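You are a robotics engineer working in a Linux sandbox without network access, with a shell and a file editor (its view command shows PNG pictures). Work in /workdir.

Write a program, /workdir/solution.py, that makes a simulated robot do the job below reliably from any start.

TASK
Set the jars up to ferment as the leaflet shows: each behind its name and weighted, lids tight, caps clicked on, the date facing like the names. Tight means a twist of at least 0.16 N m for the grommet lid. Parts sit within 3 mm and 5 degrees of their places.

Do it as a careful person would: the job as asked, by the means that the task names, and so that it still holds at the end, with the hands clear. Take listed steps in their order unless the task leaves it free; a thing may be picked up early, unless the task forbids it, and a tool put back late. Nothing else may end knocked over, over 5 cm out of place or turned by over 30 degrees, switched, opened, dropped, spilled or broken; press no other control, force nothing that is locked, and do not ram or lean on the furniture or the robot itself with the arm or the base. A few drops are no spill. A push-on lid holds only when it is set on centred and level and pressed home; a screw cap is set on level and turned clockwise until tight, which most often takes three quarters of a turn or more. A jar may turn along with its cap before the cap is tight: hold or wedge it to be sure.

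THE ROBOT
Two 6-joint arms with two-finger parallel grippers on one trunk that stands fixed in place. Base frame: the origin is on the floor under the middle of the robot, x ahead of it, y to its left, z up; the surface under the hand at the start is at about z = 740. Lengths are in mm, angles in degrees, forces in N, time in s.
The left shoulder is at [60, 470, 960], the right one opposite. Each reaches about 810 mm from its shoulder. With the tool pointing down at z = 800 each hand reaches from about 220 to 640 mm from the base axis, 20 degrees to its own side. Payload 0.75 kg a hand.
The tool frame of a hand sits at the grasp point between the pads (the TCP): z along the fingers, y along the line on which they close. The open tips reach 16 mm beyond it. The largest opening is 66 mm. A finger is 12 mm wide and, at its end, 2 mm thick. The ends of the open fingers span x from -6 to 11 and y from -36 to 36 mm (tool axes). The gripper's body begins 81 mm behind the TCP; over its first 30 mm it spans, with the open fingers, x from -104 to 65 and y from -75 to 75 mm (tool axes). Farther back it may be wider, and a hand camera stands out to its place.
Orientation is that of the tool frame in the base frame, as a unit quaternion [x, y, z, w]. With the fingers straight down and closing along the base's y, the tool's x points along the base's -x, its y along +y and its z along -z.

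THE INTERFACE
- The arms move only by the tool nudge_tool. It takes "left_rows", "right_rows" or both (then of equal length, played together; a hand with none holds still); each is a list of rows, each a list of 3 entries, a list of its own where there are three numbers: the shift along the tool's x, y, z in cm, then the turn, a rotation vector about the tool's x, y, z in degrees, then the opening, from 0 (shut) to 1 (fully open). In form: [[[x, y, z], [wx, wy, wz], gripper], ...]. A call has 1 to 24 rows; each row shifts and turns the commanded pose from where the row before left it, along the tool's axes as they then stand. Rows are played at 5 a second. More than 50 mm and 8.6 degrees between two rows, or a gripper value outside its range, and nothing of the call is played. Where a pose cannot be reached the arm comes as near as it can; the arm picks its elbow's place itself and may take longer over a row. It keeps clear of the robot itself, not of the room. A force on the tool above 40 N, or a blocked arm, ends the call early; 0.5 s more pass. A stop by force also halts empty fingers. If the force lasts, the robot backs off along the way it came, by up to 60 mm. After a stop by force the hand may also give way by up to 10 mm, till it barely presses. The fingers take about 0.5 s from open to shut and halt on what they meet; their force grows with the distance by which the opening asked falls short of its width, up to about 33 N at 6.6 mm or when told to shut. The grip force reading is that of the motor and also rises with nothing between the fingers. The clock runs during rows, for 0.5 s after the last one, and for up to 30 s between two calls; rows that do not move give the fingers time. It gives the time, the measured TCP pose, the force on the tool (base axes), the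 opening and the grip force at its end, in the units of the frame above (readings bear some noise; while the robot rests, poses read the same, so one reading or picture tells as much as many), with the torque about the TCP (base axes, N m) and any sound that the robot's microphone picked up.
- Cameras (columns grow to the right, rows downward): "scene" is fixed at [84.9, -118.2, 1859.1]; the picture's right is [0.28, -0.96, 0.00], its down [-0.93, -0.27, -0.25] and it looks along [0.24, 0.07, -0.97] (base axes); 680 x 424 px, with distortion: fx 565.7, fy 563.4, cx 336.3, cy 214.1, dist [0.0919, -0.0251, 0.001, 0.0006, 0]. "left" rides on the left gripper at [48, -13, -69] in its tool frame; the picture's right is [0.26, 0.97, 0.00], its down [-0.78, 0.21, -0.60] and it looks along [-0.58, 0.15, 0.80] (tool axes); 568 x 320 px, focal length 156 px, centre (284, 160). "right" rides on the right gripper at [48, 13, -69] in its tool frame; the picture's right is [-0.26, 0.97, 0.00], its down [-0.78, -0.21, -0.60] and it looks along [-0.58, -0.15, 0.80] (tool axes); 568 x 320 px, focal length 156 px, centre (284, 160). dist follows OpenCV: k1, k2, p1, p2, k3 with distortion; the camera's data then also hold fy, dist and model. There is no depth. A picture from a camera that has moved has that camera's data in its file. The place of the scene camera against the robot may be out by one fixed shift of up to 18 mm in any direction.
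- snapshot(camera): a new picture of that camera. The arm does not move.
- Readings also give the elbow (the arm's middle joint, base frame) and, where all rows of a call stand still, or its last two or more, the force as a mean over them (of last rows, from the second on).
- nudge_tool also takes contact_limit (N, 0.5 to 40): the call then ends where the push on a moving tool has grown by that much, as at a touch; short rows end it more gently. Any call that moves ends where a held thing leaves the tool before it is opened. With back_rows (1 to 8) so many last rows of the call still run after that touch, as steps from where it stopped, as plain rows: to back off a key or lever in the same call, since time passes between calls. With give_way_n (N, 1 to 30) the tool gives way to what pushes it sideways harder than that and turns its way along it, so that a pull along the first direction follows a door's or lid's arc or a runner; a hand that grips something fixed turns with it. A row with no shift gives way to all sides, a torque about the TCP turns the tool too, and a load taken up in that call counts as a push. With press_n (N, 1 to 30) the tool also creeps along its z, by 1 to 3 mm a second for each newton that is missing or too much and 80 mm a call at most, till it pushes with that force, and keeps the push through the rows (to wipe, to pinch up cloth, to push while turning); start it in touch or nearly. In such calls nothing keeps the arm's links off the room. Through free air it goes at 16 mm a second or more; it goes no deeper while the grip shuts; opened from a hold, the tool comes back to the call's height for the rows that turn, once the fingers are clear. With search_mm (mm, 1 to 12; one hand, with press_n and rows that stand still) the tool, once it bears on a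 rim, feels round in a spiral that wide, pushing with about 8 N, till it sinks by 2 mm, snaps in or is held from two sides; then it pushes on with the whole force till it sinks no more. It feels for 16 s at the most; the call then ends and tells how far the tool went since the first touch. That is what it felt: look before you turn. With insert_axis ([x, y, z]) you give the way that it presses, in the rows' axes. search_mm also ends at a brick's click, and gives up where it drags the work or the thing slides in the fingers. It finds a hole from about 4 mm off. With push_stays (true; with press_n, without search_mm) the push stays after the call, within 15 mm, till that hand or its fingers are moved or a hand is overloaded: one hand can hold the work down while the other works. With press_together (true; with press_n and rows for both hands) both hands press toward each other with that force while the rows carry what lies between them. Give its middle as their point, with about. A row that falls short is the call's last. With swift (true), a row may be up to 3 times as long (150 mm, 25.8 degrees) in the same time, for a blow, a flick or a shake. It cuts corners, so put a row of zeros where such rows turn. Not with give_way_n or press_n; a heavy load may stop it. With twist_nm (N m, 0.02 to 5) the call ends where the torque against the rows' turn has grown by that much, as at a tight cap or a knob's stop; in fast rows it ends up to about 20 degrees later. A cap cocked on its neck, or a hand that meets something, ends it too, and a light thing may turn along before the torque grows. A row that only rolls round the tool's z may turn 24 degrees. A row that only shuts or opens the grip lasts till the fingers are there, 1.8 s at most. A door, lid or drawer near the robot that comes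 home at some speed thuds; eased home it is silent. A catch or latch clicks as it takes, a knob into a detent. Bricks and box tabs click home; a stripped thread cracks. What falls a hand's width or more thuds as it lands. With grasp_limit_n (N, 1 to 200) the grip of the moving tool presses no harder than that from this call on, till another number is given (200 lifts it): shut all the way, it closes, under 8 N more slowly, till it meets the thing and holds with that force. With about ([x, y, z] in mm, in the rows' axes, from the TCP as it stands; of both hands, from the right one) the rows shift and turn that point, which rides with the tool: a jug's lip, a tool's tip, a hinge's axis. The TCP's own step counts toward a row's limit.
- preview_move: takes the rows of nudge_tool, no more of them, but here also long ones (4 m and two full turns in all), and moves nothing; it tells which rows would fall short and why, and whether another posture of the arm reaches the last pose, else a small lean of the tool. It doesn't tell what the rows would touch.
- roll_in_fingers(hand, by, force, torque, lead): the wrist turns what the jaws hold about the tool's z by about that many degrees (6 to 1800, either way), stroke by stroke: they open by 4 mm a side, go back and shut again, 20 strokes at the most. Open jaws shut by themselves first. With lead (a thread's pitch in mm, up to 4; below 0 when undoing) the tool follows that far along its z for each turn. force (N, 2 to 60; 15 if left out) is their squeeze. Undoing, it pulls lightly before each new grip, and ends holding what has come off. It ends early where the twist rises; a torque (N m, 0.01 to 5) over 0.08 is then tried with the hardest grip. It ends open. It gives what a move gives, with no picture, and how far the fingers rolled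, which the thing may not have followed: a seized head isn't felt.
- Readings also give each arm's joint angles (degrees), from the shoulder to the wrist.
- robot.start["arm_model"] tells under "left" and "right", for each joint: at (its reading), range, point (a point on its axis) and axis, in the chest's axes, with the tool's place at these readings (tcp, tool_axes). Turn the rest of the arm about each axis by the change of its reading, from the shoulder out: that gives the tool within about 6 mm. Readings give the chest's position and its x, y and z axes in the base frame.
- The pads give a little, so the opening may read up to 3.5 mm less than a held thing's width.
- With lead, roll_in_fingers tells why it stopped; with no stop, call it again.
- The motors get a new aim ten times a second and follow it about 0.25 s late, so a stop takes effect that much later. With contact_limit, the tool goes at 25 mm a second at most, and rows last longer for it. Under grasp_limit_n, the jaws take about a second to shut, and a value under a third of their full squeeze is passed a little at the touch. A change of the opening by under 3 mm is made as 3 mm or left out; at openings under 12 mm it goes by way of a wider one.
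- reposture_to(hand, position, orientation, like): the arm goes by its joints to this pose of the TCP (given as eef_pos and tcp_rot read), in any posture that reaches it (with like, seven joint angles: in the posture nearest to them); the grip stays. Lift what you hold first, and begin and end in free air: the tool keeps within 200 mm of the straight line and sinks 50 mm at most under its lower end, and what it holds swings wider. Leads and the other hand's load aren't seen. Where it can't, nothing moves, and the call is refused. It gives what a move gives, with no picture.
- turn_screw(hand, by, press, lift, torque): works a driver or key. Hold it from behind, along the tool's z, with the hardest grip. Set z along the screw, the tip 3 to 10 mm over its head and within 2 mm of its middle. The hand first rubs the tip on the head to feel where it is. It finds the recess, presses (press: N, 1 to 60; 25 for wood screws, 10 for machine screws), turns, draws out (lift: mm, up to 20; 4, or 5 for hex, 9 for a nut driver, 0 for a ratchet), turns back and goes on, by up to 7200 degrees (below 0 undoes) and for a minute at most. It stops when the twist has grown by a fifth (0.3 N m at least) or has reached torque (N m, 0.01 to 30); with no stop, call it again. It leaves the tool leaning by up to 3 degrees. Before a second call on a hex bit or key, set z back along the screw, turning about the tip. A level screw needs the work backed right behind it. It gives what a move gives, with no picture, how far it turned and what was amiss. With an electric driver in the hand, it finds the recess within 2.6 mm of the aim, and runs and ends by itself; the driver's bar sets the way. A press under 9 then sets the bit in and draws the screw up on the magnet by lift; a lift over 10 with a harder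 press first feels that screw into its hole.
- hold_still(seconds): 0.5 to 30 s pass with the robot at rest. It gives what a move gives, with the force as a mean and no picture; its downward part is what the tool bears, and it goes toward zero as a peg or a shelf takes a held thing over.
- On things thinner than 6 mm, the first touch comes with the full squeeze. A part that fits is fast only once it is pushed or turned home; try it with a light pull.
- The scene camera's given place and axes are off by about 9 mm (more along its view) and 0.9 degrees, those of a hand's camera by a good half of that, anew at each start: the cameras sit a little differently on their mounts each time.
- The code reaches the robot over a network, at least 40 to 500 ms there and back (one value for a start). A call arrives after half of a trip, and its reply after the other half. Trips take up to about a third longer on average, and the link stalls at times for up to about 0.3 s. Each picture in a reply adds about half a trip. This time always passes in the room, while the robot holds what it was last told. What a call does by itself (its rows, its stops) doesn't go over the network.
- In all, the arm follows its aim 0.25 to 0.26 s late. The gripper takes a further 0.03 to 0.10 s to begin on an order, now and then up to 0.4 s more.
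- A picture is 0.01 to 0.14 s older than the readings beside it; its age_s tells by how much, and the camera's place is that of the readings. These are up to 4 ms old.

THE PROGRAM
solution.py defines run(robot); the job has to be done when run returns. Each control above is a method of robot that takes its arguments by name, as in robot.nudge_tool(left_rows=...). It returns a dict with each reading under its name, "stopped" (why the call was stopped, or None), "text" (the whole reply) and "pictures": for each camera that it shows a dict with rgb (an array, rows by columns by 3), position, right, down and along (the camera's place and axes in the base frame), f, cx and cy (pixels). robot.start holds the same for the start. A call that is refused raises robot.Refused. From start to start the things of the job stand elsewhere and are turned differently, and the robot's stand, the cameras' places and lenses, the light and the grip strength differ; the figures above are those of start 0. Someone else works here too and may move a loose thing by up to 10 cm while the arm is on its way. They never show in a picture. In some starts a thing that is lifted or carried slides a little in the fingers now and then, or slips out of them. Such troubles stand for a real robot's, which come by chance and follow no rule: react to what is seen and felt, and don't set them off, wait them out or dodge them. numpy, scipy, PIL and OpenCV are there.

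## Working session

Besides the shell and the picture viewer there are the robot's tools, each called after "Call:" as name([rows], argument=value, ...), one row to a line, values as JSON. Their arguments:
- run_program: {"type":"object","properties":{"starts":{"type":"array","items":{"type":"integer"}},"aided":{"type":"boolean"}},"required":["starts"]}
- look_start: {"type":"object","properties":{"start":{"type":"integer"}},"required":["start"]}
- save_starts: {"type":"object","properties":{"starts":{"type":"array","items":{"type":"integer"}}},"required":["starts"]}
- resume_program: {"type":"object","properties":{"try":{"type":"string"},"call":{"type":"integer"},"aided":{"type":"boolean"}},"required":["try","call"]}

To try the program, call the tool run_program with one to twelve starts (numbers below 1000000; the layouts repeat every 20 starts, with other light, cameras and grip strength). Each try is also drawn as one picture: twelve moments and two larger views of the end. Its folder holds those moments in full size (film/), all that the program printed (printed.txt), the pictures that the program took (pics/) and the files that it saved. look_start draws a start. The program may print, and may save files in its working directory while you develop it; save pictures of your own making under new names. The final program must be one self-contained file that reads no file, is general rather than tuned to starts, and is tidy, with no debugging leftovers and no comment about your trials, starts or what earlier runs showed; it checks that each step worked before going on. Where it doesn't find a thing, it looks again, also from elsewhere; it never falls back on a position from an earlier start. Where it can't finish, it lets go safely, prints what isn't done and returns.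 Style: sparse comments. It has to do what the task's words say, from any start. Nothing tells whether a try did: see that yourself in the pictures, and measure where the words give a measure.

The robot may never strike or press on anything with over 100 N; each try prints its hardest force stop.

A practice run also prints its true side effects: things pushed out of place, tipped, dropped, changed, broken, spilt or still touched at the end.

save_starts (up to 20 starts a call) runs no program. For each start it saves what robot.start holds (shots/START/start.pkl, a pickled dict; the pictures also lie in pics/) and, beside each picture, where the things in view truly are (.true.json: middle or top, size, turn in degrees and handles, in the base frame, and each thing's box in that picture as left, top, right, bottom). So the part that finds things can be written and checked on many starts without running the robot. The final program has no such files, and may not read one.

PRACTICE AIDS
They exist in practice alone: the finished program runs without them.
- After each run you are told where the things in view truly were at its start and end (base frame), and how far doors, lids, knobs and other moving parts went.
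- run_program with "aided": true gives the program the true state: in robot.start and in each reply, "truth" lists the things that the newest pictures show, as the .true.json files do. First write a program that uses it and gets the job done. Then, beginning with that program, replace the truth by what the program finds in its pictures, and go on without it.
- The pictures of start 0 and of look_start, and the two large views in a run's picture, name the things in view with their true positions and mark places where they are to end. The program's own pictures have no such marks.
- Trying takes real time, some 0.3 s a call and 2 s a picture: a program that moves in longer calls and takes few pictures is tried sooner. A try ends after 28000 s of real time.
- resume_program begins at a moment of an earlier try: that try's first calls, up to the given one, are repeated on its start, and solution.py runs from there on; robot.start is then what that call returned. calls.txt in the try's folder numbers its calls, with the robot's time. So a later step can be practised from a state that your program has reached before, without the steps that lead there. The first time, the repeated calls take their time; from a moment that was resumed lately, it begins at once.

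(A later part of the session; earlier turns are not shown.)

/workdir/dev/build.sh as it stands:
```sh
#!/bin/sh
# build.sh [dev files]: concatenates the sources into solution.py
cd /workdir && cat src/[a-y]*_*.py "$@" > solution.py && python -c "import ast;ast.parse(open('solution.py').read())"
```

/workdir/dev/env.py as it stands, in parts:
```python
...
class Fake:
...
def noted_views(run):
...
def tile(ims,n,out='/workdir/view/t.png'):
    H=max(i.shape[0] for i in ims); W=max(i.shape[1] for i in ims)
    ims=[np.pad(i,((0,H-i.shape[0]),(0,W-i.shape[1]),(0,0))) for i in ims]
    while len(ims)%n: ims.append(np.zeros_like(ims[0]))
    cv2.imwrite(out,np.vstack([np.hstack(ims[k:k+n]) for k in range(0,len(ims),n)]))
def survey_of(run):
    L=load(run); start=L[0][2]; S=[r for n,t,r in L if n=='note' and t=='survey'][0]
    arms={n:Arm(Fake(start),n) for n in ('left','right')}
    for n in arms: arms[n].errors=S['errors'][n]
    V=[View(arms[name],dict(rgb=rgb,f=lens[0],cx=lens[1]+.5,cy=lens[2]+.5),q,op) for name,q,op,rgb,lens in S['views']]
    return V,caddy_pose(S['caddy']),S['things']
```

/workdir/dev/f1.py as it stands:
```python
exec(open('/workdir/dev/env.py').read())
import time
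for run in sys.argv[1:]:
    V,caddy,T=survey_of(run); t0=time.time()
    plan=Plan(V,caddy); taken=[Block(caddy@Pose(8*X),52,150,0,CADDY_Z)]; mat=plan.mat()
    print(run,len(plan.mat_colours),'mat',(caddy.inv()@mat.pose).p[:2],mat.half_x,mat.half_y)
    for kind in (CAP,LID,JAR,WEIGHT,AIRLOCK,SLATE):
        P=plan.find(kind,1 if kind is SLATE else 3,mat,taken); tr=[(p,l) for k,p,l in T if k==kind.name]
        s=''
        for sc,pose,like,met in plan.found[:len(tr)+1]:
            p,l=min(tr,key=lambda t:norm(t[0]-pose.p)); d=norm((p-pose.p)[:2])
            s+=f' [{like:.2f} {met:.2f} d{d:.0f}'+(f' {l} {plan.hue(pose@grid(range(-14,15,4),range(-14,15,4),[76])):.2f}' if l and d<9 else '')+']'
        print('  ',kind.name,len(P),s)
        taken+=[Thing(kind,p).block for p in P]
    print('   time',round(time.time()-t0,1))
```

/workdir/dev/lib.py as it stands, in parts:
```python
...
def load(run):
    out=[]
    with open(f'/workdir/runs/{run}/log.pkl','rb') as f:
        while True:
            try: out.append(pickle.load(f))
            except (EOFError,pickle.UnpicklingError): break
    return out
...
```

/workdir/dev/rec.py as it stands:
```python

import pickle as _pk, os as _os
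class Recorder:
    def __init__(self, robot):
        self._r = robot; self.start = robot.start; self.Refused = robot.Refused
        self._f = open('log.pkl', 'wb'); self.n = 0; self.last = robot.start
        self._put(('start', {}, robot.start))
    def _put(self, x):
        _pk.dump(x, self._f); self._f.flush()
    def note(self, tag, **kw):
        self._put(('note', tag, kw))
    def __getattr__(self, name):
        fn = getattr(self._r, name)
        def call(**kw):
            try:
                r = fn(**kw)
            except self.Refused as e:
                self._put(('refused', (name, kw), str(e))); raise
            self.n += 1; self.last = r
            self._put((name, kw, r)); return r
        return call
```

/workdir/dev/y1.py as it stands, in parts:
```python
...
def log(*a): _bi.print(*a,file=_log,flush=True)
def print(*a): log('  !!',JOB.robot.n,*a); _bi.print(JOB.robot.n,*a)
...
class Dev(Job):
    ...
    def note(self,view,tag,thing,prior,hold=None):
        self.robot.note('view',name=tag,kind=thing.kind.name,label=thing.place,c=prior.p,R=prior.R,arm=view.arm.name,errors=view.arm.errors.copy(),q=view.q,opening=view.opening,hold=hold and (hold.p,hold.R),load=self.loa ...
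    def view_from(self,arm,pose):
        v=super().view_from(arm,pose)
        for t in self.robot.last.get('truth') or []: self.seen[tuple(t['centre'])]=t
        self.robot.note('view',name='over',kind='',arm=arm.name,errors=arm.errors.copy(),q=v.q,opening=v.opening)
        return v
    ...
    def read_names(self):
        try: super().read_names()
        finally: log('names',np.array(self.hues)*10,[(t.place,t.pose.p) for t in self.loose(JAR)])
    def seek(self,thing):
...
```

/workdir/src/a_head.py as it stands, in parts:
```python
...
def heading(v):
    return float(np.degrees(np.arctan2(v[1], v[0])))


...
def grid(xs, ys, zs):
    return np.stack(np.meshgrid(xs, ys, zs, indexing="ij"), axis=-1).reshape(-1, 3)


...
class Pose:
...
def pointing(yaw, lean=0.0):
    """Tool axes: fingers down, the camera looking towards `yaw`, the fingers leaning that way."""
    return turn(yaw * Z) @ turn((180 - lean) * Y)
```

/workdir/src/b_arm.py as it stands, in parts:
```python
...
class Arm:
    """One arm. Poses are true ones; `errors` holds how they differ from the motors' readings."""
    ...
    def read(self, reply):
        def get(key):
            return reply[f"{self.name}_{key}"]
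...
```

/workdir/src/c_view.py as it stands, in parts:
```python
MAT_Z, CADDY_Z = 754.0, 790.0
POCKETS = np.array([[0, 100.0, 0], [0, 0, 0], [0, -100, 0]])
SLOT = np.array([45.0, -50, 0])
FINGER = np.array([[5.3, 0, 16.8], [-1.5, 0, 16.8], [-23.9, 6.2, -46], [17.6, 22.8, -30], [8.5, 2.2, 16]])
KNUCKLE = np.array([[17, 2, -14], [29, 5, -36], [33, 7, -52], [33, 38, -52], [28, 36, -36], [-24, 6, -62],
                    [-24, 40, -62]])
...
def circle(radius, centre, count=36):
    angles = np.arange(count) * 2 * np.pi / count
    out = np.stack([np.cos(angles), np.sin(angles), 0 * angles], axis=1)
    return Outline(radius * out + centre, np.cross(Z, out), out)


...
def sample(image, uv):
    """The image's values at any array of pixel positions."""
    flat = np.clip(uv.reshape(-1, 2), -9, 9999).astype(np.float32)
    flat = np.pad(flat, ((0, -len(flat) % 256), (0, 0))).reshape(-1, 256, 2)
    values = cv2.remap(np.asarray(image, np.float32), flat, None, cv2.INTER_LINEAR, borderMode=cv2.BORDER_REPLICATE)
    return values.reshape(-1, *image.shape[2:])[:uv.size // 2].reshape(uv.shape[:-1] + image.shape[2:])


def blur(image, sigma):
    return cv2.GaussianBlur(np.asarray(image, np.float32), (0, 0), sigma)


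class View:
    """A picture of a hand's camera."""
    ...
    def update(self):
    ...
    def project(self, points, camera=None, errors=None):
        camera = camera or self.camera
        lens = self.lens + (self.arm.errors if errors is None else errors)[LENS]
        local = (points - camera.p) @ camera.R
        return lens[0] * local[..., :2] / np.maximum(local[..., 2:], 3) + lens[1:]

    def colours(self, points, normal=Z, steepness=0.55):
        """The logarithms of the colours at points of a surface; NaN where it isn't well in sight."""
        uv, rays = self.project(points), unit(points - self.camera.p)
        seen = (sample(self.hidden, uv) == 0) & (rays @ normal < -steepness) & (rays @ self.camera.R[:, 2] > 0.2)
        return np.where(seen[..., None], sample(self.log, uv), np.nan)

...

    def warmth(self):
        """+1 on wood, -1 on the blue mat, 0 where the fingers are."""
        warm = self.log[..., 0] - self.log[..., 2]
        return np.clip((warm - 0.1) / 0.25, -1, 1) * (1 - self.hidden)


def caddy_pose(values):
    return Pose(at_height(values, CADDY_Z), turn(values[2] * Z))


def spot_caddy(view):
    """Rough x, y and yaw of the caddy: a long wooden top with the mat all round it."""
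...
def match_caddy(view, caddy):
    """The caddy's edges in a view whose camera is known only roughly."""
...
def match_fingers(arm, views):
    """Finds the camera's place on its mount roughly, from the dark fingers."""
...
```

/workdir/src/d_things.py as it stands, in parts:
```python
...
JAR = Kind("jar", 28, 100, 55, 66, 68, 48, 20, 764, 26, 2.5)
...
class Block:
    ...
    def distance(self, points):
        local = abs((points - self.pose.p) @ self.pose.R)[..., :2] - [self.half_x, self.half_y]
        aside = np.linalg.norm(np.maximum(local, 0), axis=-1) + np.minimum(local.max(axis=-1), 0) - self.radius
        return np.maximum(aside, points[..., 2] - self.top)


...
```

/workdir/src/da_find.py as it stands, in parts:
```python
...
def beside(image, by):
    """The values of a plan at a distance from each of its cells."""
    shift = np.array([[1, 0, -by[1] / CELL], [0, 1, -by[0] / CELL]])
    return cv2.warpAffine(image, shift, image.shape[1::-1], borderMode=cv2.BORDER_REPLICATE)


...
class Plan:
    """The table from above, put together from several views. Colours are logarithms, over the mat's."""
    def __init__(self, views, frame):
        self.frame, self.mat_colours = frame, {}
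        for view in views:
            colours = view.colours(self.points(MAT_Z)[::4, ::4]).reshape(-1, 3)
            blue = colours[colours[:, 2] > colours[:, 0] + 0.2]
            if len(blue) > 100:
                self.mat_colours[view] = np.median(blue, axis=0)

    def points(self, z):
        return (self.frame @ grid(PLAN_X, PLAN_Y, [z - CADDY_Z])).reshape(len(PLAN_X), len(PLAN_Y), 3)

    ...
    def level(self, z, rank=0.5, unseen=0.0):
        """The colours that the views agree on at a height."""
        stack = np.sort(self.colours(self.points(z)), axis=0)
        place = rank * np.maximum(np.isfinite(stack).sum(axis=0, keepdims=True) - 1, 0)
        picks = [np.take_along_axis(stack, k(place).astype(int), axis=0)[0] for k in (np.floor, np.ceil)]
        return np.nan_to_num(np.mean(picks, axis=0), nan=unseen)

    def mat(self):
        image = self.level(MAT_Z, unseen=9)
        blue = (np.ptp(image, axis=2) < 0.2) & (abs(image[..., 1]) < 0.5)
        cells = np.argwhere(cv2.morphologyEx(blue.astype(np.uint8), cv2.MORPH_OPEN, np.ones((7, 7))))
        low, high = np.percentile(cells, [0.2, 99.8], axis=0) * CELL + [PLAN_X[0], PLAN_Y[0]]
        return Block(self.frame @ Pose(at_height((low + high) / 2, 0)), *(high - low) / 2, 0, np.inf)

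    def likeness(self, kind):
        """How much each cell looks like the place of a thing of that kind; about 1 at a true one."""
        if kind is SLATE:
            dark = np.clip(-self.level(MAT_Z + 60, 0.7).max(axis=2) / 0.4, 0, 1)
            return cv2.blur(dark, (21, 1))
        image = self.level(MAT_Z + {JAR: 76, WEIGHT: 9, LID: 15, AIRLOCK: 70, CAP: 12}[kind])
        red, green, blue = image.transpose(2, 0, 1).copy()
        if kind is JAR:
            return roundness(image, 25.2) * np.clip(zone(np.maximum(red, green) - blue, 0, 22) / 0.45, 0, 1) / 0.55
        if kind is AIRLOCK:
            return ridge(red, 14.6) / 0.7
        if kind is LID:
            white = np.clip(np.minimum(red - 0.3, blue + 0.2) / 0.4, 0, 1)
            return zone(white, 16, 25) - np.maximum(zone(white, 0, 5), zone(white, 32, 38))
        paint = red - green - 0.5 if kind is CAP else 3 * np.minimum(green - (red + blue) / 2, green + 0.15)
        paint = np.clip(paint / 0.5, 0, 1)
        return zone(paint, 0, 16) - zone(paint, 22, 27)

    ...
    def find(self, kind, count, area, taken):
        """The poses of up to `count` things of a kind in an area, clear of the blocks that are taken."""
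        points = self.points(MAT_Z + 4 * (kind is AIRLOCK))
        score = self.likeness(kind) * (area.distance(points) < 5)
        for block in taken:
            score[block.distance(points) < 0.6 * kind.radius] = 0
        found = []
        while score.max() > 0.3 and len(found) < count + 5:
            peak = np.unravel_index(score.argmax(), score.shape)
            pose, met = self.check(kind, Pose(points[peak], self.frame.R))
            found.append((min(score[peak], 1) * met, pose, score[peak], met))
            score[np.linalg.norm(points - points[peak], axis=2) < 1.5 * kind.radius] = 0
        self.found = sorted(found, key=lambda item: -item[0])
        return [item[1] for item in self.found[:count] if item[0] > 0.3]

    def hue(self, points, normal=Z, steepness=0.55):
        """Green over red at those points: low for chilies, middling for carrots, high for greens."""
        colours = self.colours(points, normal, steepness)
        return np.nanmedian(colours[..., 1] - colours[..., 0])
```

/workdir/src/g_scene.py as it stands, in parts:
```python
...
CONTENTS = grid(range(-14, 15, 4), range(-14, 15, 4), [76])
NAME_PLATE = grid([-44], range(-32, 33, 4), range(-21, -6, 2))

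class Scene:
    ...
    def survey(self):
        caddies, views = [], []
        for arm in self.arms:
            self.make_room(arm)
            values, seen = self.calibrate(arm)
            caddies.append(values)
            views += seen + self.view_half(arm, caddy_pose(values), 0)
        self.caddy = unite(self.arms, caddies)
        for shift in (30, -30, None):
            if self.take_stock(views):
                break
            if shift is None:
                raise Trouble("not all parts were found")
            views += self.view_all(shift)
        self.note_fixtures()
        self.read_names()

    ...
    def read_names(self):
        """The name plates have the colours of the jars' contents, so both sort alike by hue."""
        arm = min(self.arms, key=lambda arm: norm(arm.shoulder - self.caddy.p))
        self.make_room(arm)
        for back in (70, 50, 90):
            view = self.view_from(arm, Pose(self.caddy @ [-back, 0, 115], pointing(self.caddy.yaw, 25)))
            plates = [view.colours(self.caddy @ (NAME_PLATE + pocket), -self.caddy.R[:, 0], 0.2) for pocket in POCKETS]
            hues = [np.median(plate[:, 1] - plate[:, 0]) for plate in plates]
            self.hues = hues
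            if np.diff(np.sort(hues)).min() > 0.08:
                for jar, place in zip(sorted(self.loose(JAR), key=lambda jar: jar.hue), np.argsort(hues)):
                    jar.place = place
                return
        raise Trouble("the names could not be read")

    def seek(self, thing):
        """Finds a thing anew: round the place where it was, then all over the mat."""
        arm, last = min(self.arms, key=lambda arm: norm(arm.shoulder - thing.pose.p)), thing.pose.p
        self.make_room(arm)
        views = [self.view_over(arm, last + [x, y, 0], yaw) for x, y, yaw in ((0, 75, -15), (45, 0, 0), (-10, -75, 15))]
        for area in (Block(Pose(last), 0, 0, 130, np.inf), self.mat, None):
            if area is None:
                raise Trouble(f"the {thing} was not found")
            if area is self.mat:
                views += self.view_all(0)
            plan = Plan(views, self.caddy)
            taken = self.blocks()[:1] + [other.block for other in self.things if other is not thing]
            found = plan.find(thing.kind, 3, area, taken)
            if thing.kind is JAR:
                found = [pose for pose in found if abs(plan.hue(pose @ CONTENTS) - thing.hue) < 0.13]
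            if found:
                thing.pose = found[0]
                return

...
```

View /workdir/view/t.png

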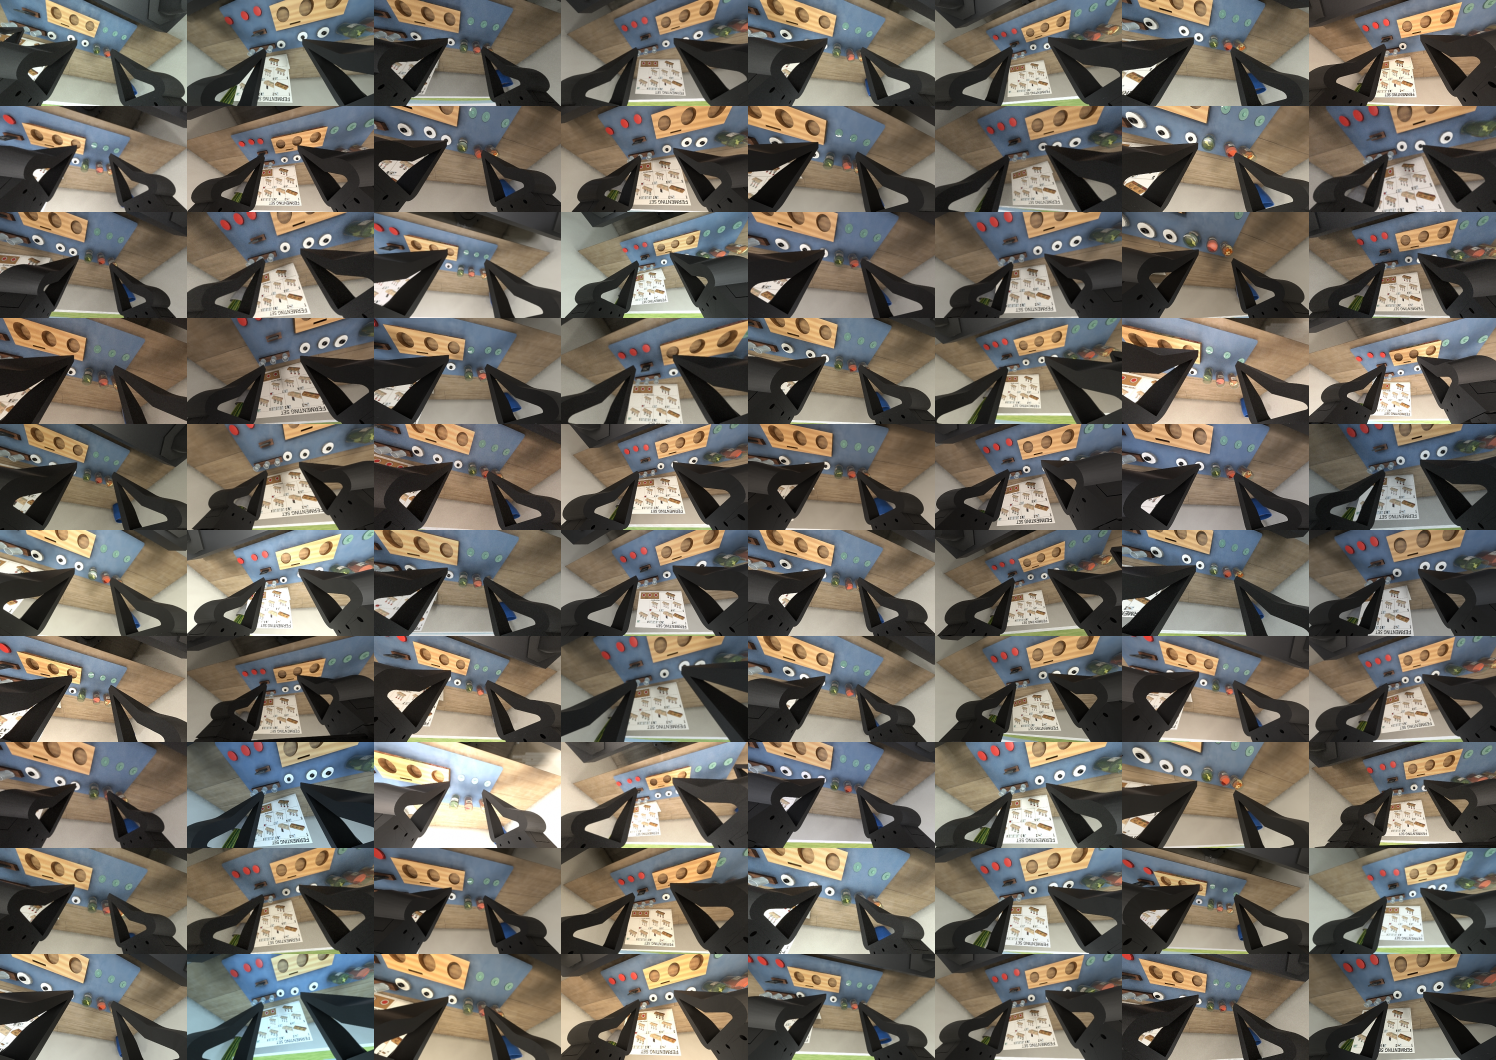

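```bash
cd /workdir && cat > dev/c2.py <<'EOF'
exec(open('/workdir/dev/env.py').read())
import pickle,json
LAY={0:(0,0),3:(0,0),11:(0,0),1:(50,-150),2:(50,-150),6:(50,-150),12:(50,-150),4:(100,-100),5:(0,-50),9:(100,-200),13:(100,0),15:(100,-150),16:(0,-150),19:(0,-150)}
def start_views():
    for n in list(range(20))+list(range(40,80)):
        S=pickle.load(open(f'/workdir/shots/{n}/start.pkl','rb')); dx,dy=LAY.get(n%20,(0,-100))
        for h in ('left','right'):
            arm=Arm(Fake(S),h); v=View(arm,S['pictures'][h],arm.q,arm.opening); match_fingers(arm,[v]); v.update()
            yield n,h,v,np.array([300+dx,50+dy,0.])
if __name__=='__main__':
  rows=[]
  for n,h,v,c in start_views():
    # two-cluster statistics of the mat region
    P=caddy_pose(c)@grid(np.arange(-90,190,6),np.arange(-380,380,6),[-36]); C=v.colours(P,Z,0.3); C=C[np.isfinite(C[:,0])]
    w=C[:,0]-C[:,2]; lo,hi=np.percentile(w,[25,92]); mat=np.exp(np.median(C[w<lo+.05],0))-12; wood=np.exp(np.median(C[w>hi-.05],0))-12
    s=spot_caddy(v); m=s is not None and match_caddy(v,caddy_pose(s))
    rows.append((lo,f'{n} {h[0]} lo {lo:.2f} hi {hi:.2f} mat {mat.round()} wood {wood.round()} grain {v.grain:.1f} f {v.lens[0]:.0f} spot {None if s is None else (s-c).round()} {bool(m)}'))
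  rows.sort()
  for r in rows[:9]+rows[55:60]+rows[-9:]: print(r[1])
  print([r[1] for r in rows if r[1].startswith(('69 l','52 l','54 r','60 '))])
  print(sum('True' in r[1] for r in rows),len(rows))
EOF
python dev/c2.py
```

```text
76 r lo -0.63 hi 0.21 mat [ 94. 140. 187.] wood [213. 209. 166.] grain 2.5 f 156 spot None False
68 r lo -0.56 hi 0.30 mat [ 80. 111. 149.] wood [186. 168. 132.] grain 2.4 f 156 spot None False
59 r lo -0.43 hi 0.44 mat [ 70.  90. 115.] wood [166. 138. 101.] grain 3.0 f 156 spot [14. -6. -2.] True
19 r lo -0.42 hi 0.42 mat [103. 128. 163.] wood [235. 191. 145.] grain 2.5 f 156 spot [ 10. -10.  -2.] True
3 r lo -0.40 hi 0.44 mat [ 97. 122. 152.] wood [223. 185. 137.] grain 2.4 f 156 spot [10. 20. -2.] True
3 l lo -0.40 hi 0.43 mat [ 89. 113. 139.] wood [195. 163. 120.] grain 3.6 f 156 spot [  6. -12.   2.] True
63 l lo -0.39 hi 0.49 mat [ 91. 113. 140.] wood [209. 171. 123.] grain 3.1 f 156 spot [10. -4.  2.] True
63 r lo -0.38 hi 0.51 mat [ 74.  91. 114.] wood [178. 142. 102.] grain 2.3 f 156 spot [10. 12. -2.] True
40 r lo -0.38 hi 0.48 mat [ 86. 110. 132.] wood [209. 175. 122.] grain 2.4 f 156 spot [10. 20. -2.] True
46 l lo -0.27 hi 0.63 mat [ 94. 109. 127.] wood [218. 166. 110.] grain 2.3 f 156 spot [-8. 10. -2.] True
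62 r lo -0.27 hi 0.59 mat [ 79.  93. 108.] wood [188. 145.  98.] grain 2.5 f 156 spot [0. 2. 6.] True
5 r lo -0.27 hi 0.61 mat [ 79.  95. 108.] wood [198. 156. 102.] grain 2.8 f 156 spot [-18.   2.  -2.] True
53 r lo -0.27 hi 0.65 mat [ 83.  99. 115.] wood [176. 112.  77.] grain 3.0 f 156 spot [-26.  12.   2.] True
72 l lo -0.27 hi 0.60 mat [102. 120. 136.] wood [212. 167. 109.] grain 3.1 f 156 spot [12. 30.  2.] True
2 l lo -0.19 hi 0.71 mat [114. 129. 141.] wood [244. 182. 112.] grain 3.2 f 156 spot [-8.  2. -2.] True
16 r lo -0.19 hi 0.60 mat [104. 116. 128.] wood [233. 174. 110.] grain 2.4 f 156 spot None False
55 l lo -0.19 hi 0.36 mat [127. 139. 157.] wood [233. 160. 129.] grain 3.2 f 156 spot None False
57 l lo -0.19 hi 0.62 mat [105. 115. 131.] wood [219. 162. 104.] grain 3.6 f 156 spot [ 6. 16. -2.] True
52 l lo -0.18 hi 0.72 mat [ 95. 103. 116.] wood [202. 146.  92.] grain 3.2 f 156 spot [12. 34. -2.] True
77 l lo -0.18 hi 0.69 mat [113. 127. 138.] wood [252. 189. 117.] grain 2.3 f 156 spot [ 2. 20. -2.] True
43 r lo -0.17 hi 0.70 mat [114. 123. 138.] wood [248. 146.  96.] grain 2.7 f 156 spot [ 2. 20. -2.] True
73 r lo -0.17 hi 0.72 mat [101. 112. 122.] wood [210. 150.  94.] grain 2.6 f 156 spot [-22.  12.   2.] True
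77 r lo -0.15 hi 0.66 mat [124. 136. 145.] wood [216. 148.  97.] grain 2.6 f 156 spot [14. 16. -2.] True
['60 r lo -0.29 hi 0.47 mat [139. 166. 191.] wood [221. 153. 115.] grain 2.4 f 156 spot [ 2. 20. -2.] True', '54 r lo -0.26 hi 0.62 mat [ 93. 108. 123.] wood [215. 166. 109.] grain 2.6 f 156 spot [-14.  12.  -2.] True', '60 l lo -0.26 hi 0.47 mat [127. 150. 167.] wood [230. 187. 128.] grain 2.6 f 156 spot [ 2. 16. -6.] True', '69 l lo -0.19 hi 0.56 mat [178. 198. 223.] wood [176. 123.  77.] grain 2.6 f 156 spot [-6.  8.  2.] False', '52 l lo -0.18 hi 0.72 mat [ 95. 103. 116.] wood [202. 146.  92.] grain 3.2 f 156 spot [12. 34. -2.] True']
106 120
```

```bash
cd /workdir && python - <<'EOF'
exec(open('/workdir/dev/env.py').read())
ims=[cv2.imread(f'/workdir/shots/{n}/pics/000_{c}.png')[:320,:568] for n,c in ((69,'left'),(69,'right'),(76,'right'),(55,'left'))]
tile(ims,2)
EOF
```

```text
(no output)
```

View /workdir/view/t.png

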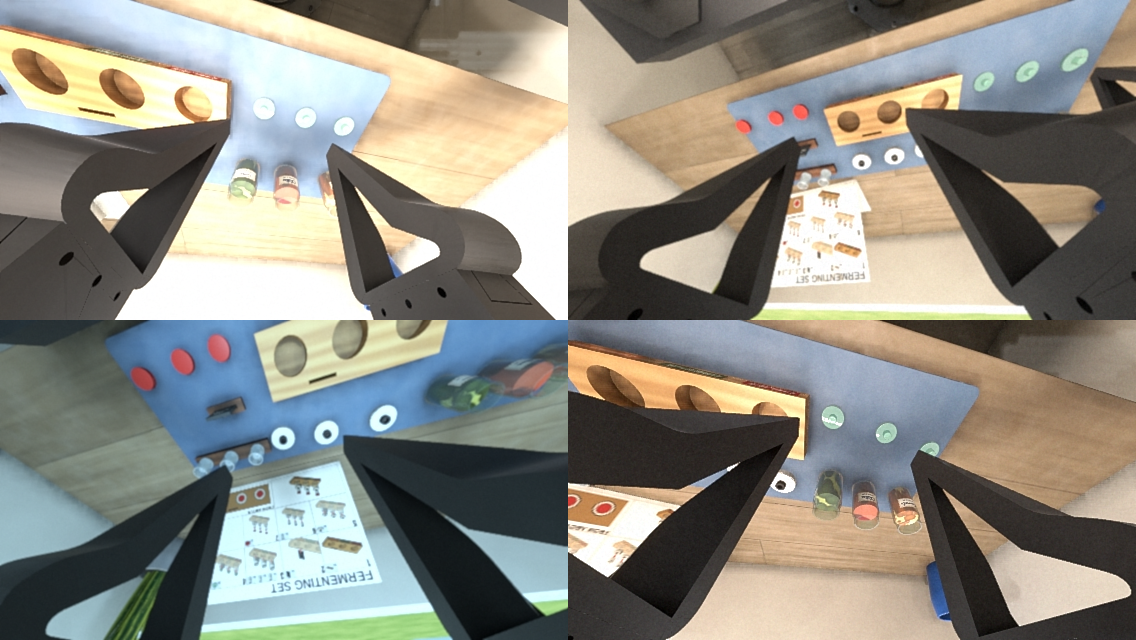

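```bash
cd /workdir && python - <<'EOF'
import re
def sub(f,a,b):
    s=open(f).read(); assert s.count(a)==1,(f,a,s.count(a)); open(f,'w').write(s.replace(a,b))
sub('src/c_view.py','''    def warmth(self):
        """+1 on wood, -1 on the blue mat, 0 where the fingers are."""
        warm = self.log[..., 0] - self.log[..., 2]
        return np.clip((warm - 0.1) / 0.25, -1, 1) * (1 - self.hidden)
''','''    def mat_colour(self):
        """That of the bluest large part of the table. Other colours are judged against it."""
        colours = self.colours(TABLE, Z, 0.3)
        colours = colours[np.isfinite(colours[:, 0])]
        warm = colours[:, 0] - colours[:, 2]
        return np.median(colours[warm < np.percentile(warm, 10) + 0.12], axis=0)

    def warmth(self):
        """+1 on wood, -1 on the mat, 0 where the fingers are."""
        colours = self.log - self.mat_colour()
        return np.clip((colours[..., 0] - colours[..., 2] - 0.27) / 0.15, -1, 1) * (1 - self.hidden)
''')
sub('src/c_view.py','SLOT = np.array([45.0, -50, 0])\n','SLOT = np.array([45.0, -50, 0])\nTABLE = grid(range(180, 640, 8), range(-600, 520, 8), [MAT_Z])\n')
sub('src/da_find.py','''        self.frame, self.mat_colours = frame, {}
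        for view in views:
            colours = view.colours(self.points(MAT_Z)[::4, ::4]).reshape(-1, 3)
            blue = colours[colours[:, 2] > colours[:, 0] + 0.2]
            if len(blue) > 100:
                self.mat_colours[view] = np.median(blue, axis=0)
''','''        self.frame, self.mat_colours = frame, {view: view.mat_colour() for view in views}
''')
sub('src/da_find.py','''            dark = np.clip(-self.level(MAT_Z + 60, 0.7).max(axis=2) / 0.4, 0, 1)
            return cv2.blur(dark, (21, 1))
''','''            dark = cv2.blur(np.clip(-self.level(MAT_Z + 60, 0.7).max(axis=2) / 0.4, 0, 1), (21, 1))
            return dark - np.maximum(beside(dark, 22 * X), beside(dark, -22 * X))
''')
sub('src/da_find.py','(area.distance(points) < 5)','(area.distance(points) < 5 - 0.6 * kind.radius)')
sub('src/da_find.py','count + 5','count + 8')
sub('src/da_find.py','''        """Green over red at those points: low for chilies, middling for carrots, high for greens."""
        colours = self.colours(points, normal, steepness)
        return np.nanmedian(colours[..., 1] - colours[..., 0])
''','''        """The hue at those points, in degrees: low for chilies, middling for carrots, high for greens."""
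        red, green, blue = np.nanmedian(self.colours(points, normal, steepness), axis=(0, 1))
        return heading([2 * red - green - blue, np.sqrt(3) * (green - blue)])
''')
EOF
python dev/c2.py | tail -22 | cut -c1-200; sed -i 's/:.2f}'"'"' if l/:.0f}'"'"' if l/' dev/f1.py; ls runs | grep -E "^0(1[6-9]|2)" ; python dev/f1.py 021_start22 021_start33 021_start35 021_start36 020_start1 020_start4 020_start9
```

```text
19 r lo -0.42 hi 0.42 mat [103. 128. 163.] wood [235. 191. 145.] grain 2.5 f 156 spot [ 10. -10.  -2.] True
3 r lo -0.40 hi 0.44 mat [ 97. 122. 152.] wood [223. 185. 137.] grain 2.4 f 156 spot [10. 20. -2.] True
3 l lo -0.40 hi 0.43 mat [ 89. 113. 139.] wood [195. 163. 120.] grain 3.6 f 156 spot [  6. -12.   2.] True
63 l lo -0.39 hi 0.49 mat [ 91. 113. 140.] wood [209. 171. 123.] grain 3.1 f 156 spot [10.  0.  2.] True
63 r lo -0.38 hi 0.51 mat [ 74.  91. 114.] wood [178. 142. 102.] grain 2.3 f 156 spot [10. 12. -2.] True
40 r lo -0.38 hi 0.48 mat [ 86. 110. 132.] wood [209. 175. 122.] grain 2.4 f 156 spot [10. 16. -2.] True
46 l lo -0.27 hi 0.63 mat [ 94. 109. 127.] wood [218. 166. 110.] grain 2.3 f 156 spot [-8. 10. -2.] True
62 r lo -0.27 hi 0.59 mat [ 79.  93. 108.] wood [188. 145.  98.] grain 2.5 f 156 spot [0. 2. 6.] True
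5 r lo -0.27 hi 0.61 mat [ 79.  95. 108.] wood [198. 156. 102.] grain 2.8 f 156 spot [-18.   2.  -2.] True
53 r lo -0.27 hi 0.65 mat [ 83.  99. 115.] wood [176. 112.  77.] grain 3.0 f 156 spot [-26.  12.   2.] True
72 l lo -0.27 hi 0.60 mat [102. 120. 136.] wood [212. 167. 109.] grain 3.1 f 156 spot [12. 30.  2.] True
2 l lo -0.19 hi 0.71 mat [114. 129. 141.] wood [244. 182. 112.] grain 3.2 f 156 spot [-8.  2. -2.] True
16 r lo -0.19 hi 0.60 mat [104. 116. 128.] wood [233. 174. 110.] grain 2.4 f 156 spot None False
55 l lo -0.19 hi 0.36 mat [127. 139. 157.] wood [233. 160. 129.] grain 3.2 f 156 spot None False
57 l lo -0.19 hi 0.62 mat [105. 115. 131.] wood [219. 162. 104.] grain 3.6 f 156 spot [ 6. 16. -2.] True
52 l lo -0.18 hi 0.72 mat [ 95. 103. 116.] wood [202. 146.  92.] grain 3.2 f 156 spot [12. 34. -2.] True
77 l lo -0.18 hi 0.69 mat [113. 127. 138.] wood [252. 189. 117.] grain 2.3 f 156 spot [ 2. 16. -2.] True
43 r lo -0.17 hi 0.70 mat [114. 123. 138.] wood [248. 146.  96.] grain 2.7 f 156 spot [ 2. 20. -2.] True
73 r lo -0.17 hi 0.72 mat [101. 112. 122.] wood [210. 150.  94.] grain 2.6 f 156 spot [-22.  16.   2.] True
77 r lo -0.15 hi 0.66 mat [124. 136. 145.] wood [216. 148.  97.] grain 2.6 f 156 spot [14. 20. -2.] True
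['60 r lo -0.29 hi 0.47 mat [139. 166. 191.] wood [221. 153. 115.] grain 2.4 f 156 spot [ 2. 20. -2.] True', '54 r lo -0.26 hi 0.62 mat [ 93. 108. 123.] wood [215. 166. 109.] grain 2.6 f 156 spot [-14
107 120
016_start0
017_start0
018_start0
019_start1
020_start1
020_start4
020_start9
021_start22
021_start33
021_start35
021_start36
021_start22 22 mat [50.  0.] 158.0 418.0
   cap 3  [0.99 0.99 d1] [0.98 0.92 d1] [0.97 0.92 d1]
   lid 3  [0.98 0.87 d1] [0.99 0.79 d1] [0.98 0.68 d2]
   jar 3  [0.84 0.60 d2 chili 19] [0.80 0.55 d2 carrot 31] [0.65 0.60 d1 green 54] [0.32 0.00 d376]
   weight 3  [0.90 1.00 d1] [0.88 1.00 d1] [0.82 0.96 d1]
   airlock 3  [1.00 0.79 d0] [0.99 0.76 d0] [0.96 0.77 d0] [0.59 0.21 d257]
   slate 1  [0.83 0.97 d0] [0.87 0.45 d72]
   time 5.3
021_start33 22 mat [49.  0.] 157.0 418.0
   cap 3  [1.00 0.98 d1] [0.99 0.94 d1] [0.97 0.85 d1]
   lid 3  [0.99 0.97 d1] [0.99 0.91 d1] [0.99 0.88 d2]
   jar 3  [1.04 0.77 d2 chili 19] [0.87 0.72 d2 carrot 29] [0.67 0.79 d0 green 55] [0.34 0.35 d471]
   weight 3  [0.89 1.00 d0] [0.87 0.99 d0] [0.85 1.00 d1]
   airlock 3  [0.96 0.88 d2] [1.01 0.82 d1] [0.98 0.82 d1] [0.45 0.22 d165]
   slate 1  [0.90 0.99 d0] [0.40 0.47 d86]
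   time 4.8
021_start35 22 mat [49.  1.] 157.0 417.0
   cap 3  [0.99 0.97 d0] [0.99 0.95 d1] [0.92 0.97 d1]
   lid 3  [0.96 0.92 d1] [0.97 0.91 d1] [0.97 0.86 d1]
   jar 3  [1.06 0.73 d1 chili 21] [0.85 0.60 d0 carrot 32] [0.67 0.74 d1 green 54] [0.34 0.35 d502]
   weight 3  [0.90 1.00 d0] [0.87 1.00 d0] [0.81 0.98 d1]
   airlock 3  [1.15 0.89 d1] [1.11 0.88 d1] [1.19 0.87 d1] [0.59 0.36 d123]
   slate 1  [0.89 0.92 d1] [1.00 0.45 d67]
   time 4.7
021_start36 22 mat [49.  0.] 157.0 418.0
   cap 3  [0.99 0.99 d2] [0.97 1.00 d1] [0.94 0.98 d1]
   lid 3  [0.96 0.97 d1] [0.97 0.94 d1] [0.95 0.92 d1]
   jar 3  [1.09 0.78 d0 chili 21] [0.80 0.65 d2 carrot 30] [0.73 0.66 d1 green 54] [0.32 0.44 d453]
   weight 3  [0.93 1.00 d0] [0.85 0.96 d1] [0.81 1.00 d0]
   airlock 3  [1.05 0.90 d1] [1.30 0.89 d1] [0.94 0.87 d1] [0.61 0.38 d92]
   slate 1  [0.96 0.96 d1] [0.91 0.41 d98]
   time 4.4
020_start1 20 mat [50. -1.] 158.0 417.0
   cap 3  [0.97 0.99 d2] [0.98 0.98 d1] [0.96 0.96 d1]
   lid 3  [0.95 0.94 d2] [0.98 0.80 d2] [0.96 0.79 d2]
   jar 3  [0.99 0.58 d1 chili 20] [0.78 0.50 d1 carrot 33] [0.60 0.60 d1 green 54] [0.36 0.00 d521]
   weight 3  [0.93 0.99 d0] [0.90 0.99 d1] [0.86 1.00 d1] [0.39 0.37 d208]
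   airlock 3  [1.25 0.86 d0] [1.04 0.85 d0] [0.88 0.77 d1] [0.82 0.39 d122]
   slate 1  [0.96 0.96 d1] [0.74 0.47 d86]
   time 4.0
020_start4 20 mat [49.  1.] 157.0 417.0
   cap 3  [0.98 0.98 d1] [0.99 0.97 d1] [0.99 0.95 d1]
   lid 3  [0.96 0.93 d1] [0.98 0.88 d1] [0.97 0.85 d1]
   jar 3  [1.01 0.74 d1 chili 21] [0.81 0.65 d1 carrot 33] [0.66 0.79 d0 green 54] [0.34 0.33 d392]
   weight 3  [0.87 1.00 d0] [0.86 1.00 d0] [0.86 1.00 d0]
   airlock 3  [1.21 0.88 d2] [1.01 0.84 d1] [0.86 0.85 d1] [0.79 0.33 d140]
   slate 1  [0.98 0.86 d1] [0.99 0.45 d66]
   time 4.0
020_start9 19 mat [49.   -0.12] 157.0 417.8839999999982
   cap 3  [0.97 1.00 d1] [0.98 0.97 d1] [0.96 0.91 d1]
   lid 3  [0.99 0.95 d1] [0.97 0.87 d2] [0.97 0.83 d1]
   jar 3  [1.04 0.77 d1 chili 20] [0.86 0.71 d1 carrot 29] [0.65 0.71 d1 green 54] [0.41 0.00 d585]
   weight 3  [0.93 1.00 d0] [0.94 0.97 d0] [0.89 1.00 d0] [0.33 0.00 d202]
   airlock 3  [1.08 0.80 d1] [1.07 0.75 d0] [1.16 0.73 d1] [0.52 0.29 d159]
   slate 1  [0.84 0.90 d0] [0.96 0.47 d97]
   time 4.4
```

```bash
cd /workdir && python - <<'EOF'
def sub(f,a,b):
    s=open(f).read(); assert s.count(a)==1,(f,a,s.count(a)); open(f,'w').write(s.replace(a,b))
sub('src/g_scene.py','''        for back in (70, 50, 90):
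            view = self.view_from(arm, Pose(self.caddy @ [-back, 0, 115], pointing(self.caddy.yaw, 25)))
            plates = [view.colours(self.caddy @ (NAME_PLATE + pocket), -self.caddy.R[:, 0], 0.2) for pocket in POCKETS]
            hues = [np.median(plate[:, 1] - plate[:, 0]) for plate in plates]
            self.hues = hues
            if np.diff(np.sort(hues)).min() > 0.08:
''','''        views = []
        for back in (70, 85, 55):
            views.append(self.view_from(arm, Pose(self.caddy @ [-back, 0, 115], pointing(self.caddy.yaw, 25))))
            plan = Plan(views, self.caddy)
            hues = [plan.hue(self.caddy @ (NAME_PLATE + pocket), -self.caddy.R[:, 0], 0.2) for pocket in POCKETS]
            self.hues = hues
            if np.diff(np.sort(hues)).min() > 5:
''')
sub('src/g_scene.py','''                found = [pose for pose in found if abs(plan.hue(pose @ CONTENTS) - thing.hue) < 0.13]
''','''                found = [pose for pose in found if self.jar_of(plan.hue(pose @ CONTENTS)) is thing]
''')
sub('src/g_scene.py','''    def seek(self, thing):
''','''    def jar_of(self, hue):
        return min((thing for thing in self.things if thing.kind is JAR), key=lambda jar: abs(jar.hue - hue))

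    def seek(self, thing):
''')
sub('src/da_find.py','''            found.append((min(score[peak], 1) * met, pose, score[peak], met))
''','''            found.append((min(score[peak], 1) * met * (met > (0.4 if kind is JAR else 0.55)), pose, score[peak], met))
''')
sub('dev/y1.py',"np.array(self.hues)*10","np.array(self.hues)")
EOF
cat > dev/w8.py <<'EOF'
exec(open('/workdir/dev/env.py').read())
for run in sys.argv[1:]:
    start,V=noted_views(run); _,caddy,T=survey_of(run)
    for v in V[-3:]:
        plan=Plan([v],caddy); print(run,np.array([plan.hue(caddy@(NAME_PLATE+k),-caddy.R[:,0],.2) for k in POCKETS]),[np.isnan(plan.colours(caddy@(NAME_PLATE+k),-caddy.R[:,0],.2)).mean().round(2) for k in POCKETS])
EOF
python dev/w8.py 021_start22 021_start35 2>&1 | grep -v Warn
```

```text
021_start22 [19.14 44.12 27.76] [np.float64(0.0), np.float64(0.0), np.float64(0.0)]
021_start22 [26.11 43.13 27.37] [np.float64(0.44), np.float64(0.0), np.float64(0.0)]
021_start22 [22.32 43.35 28.54] [np.float64(0.0), np.float64(0.0), np.float64(0.0)]
021_start35 [20.37 43.7  26.58] [np.float64(0.0), np.float64(0.0), np.float64(0.0)]
021_start35 [18.52 44.98 28.67] [np.float64(0.86), np.float64(0.0), np.float64(0.0)]
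021_start35 [18.41 44.66 29.03] [np.float64(0.0), np.float64(0.0), np.float64(0.0)]
```

```bash
cd /workdir && cat > dev/w8.py <<'EOF'
exec(open('/workdir/dev/env.py').read())
ims=[]
for run in sys.argv[1:]:
    start,V=noted_views(run); _,caddy,T=survey_of(run)
    V=[v for v in V if v.note['name']=='over']
    for v in V[-3:]:
        P=caddy@grid([-44],np.arange(160,-160,-.25),np.arange(4,-40,-.25)); im=sample(v.rgb,v.project(P)).reshape(1280,-1,3).transpose(1,0,2)
        im=np.ascontiguousarray(im[...,::-1].astype(np.uint8))
        for k in POCKETS:
            for p in (NAME_PLATE+k)[[0,7,-8,-1]]: cv2.circle(im,(int((160-p[1])*4),int((4-p[2])*4)),2,(0,255,255),-1)
        ims.append(im)
tile(ims,1)
EOF
python dev/w8.py 021_start22 021_start35
```

```text
(no output)
```

View /workdir/view/t.png

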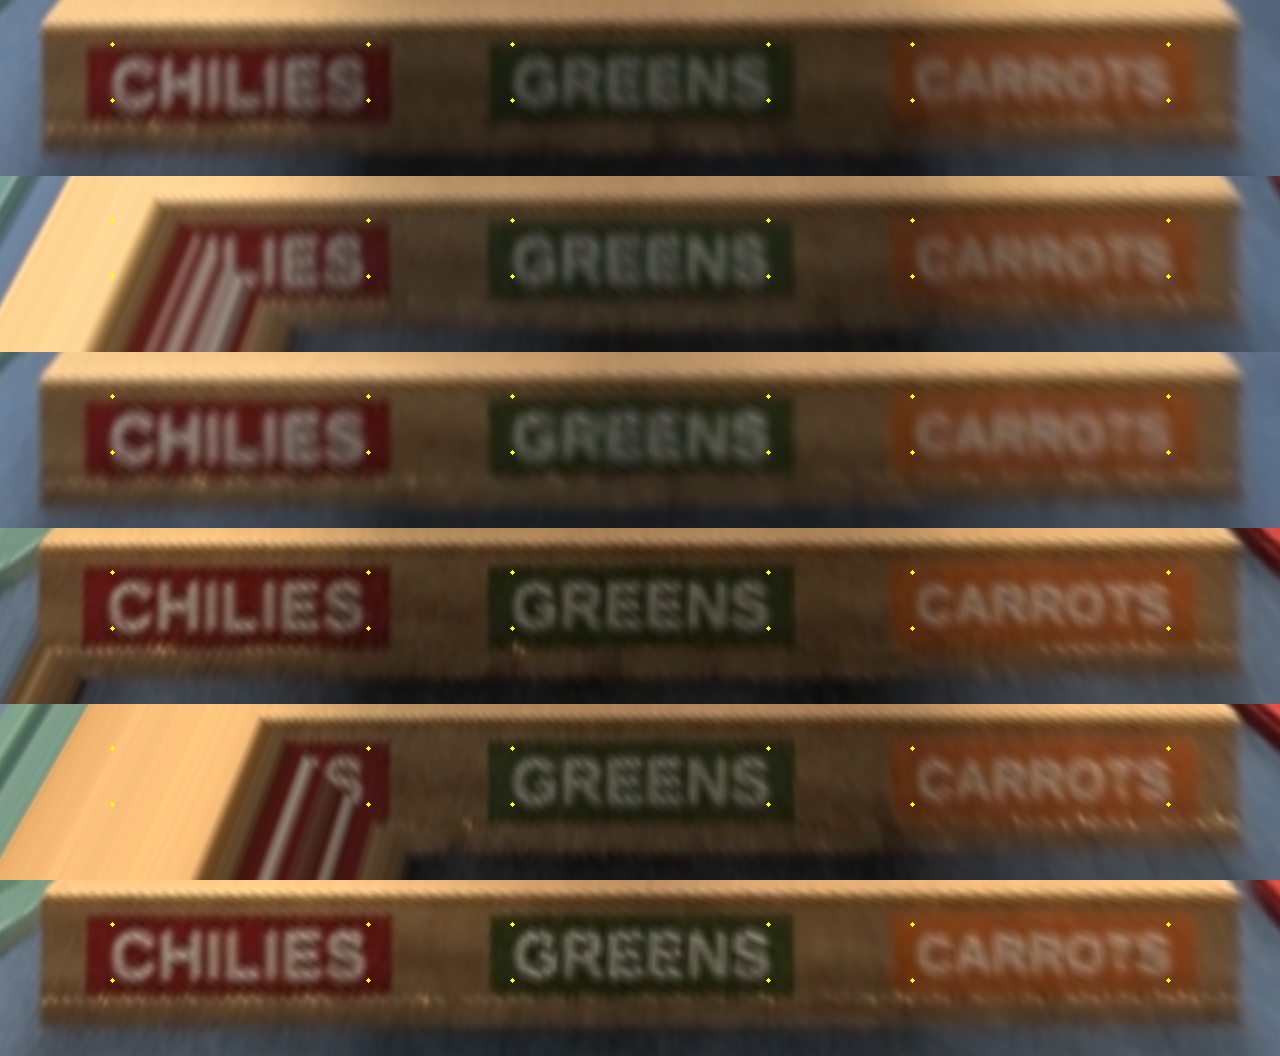

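```bash
cd /workdir && python - <<'EOF'
def sub(f,a,b):
    s=open(f).read(); assert s.count(a)==1,(f,a,s.count(a)); open(f,'w').write(s.replace(a,b))
sub('src/da_find.py','def hue(self, points, normal=Z, steepness=0.55):','def hue(self, points, normal=Z, steepness=0.55, rank=50):')
sub('src/da_find.py','np.nanmedian(self.colours(points, normal, steepness), axis=(0, 1))','np.nanpercentile(self.colours(points, normal, steepness), rank, axis=(0, 1))')
sub('src/g_scene.py','-self.caddy.R[:, 0], 0.2) for pocket','-self.caddy.R[:, 0], 0.2, 15) for pocket')
sub('src/g_scene.py','NAME_PLATE = grid([-44], range(-32, 33, 4), range(-21, -6, 2))','NAME_PLATE = grid([-44], range(-36, 37, 2), range(-24, -7, 2))')
EOF
cat > dev/w8b.py <<'EOF'
exec(open('/workdir/dev/env.py').read())
for run in sys.argv[1:]:
    start,V=noted_views(run); _,caddy,T=survey_of(run)
    V=[v for v in V if v.note['name']=='over']
    for v in V[-3:]:
        plan=Plan([v],caddy); print(run,np.array([plan.hue(caddy@(NAME_PLATE+k),-caddy.R[:,0],.2,15) for k in POCKETS]))
EOF
python dev/w8b.py 021_start22 021_start35 2>&1 | grep -v Warn; dev/build.sh dev/rec.py dev/y1.py; nproc; free -g | head -2; df -h /workdir | tail -1
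```

```text
021_start22 [13.65 48.19 31.18]
021_start22 [11.88 47.1  31.04]
021_start22 [13.54 48.31 31.57]
021_start35 [13.61 50.12 31.25]
021_start35 [10.15 49.19 29.82]
021_start35 [12.24 51.26 32.53]
2
               total        used        free      shared  buff/cache   available
Mem:               3           0           2           0           0           3
/dev/vda        252G  2.7G   79G   4% /
```

```bash
cd /workdir && sed -i 's/np.diff(np.sort(hues)).min() > 5/np.diff(np.sort(hues)).min() > 8/' src/g_scene.py && dev/build.sh dev/rec.py dev/y1.py
```

```text
(no output)
```

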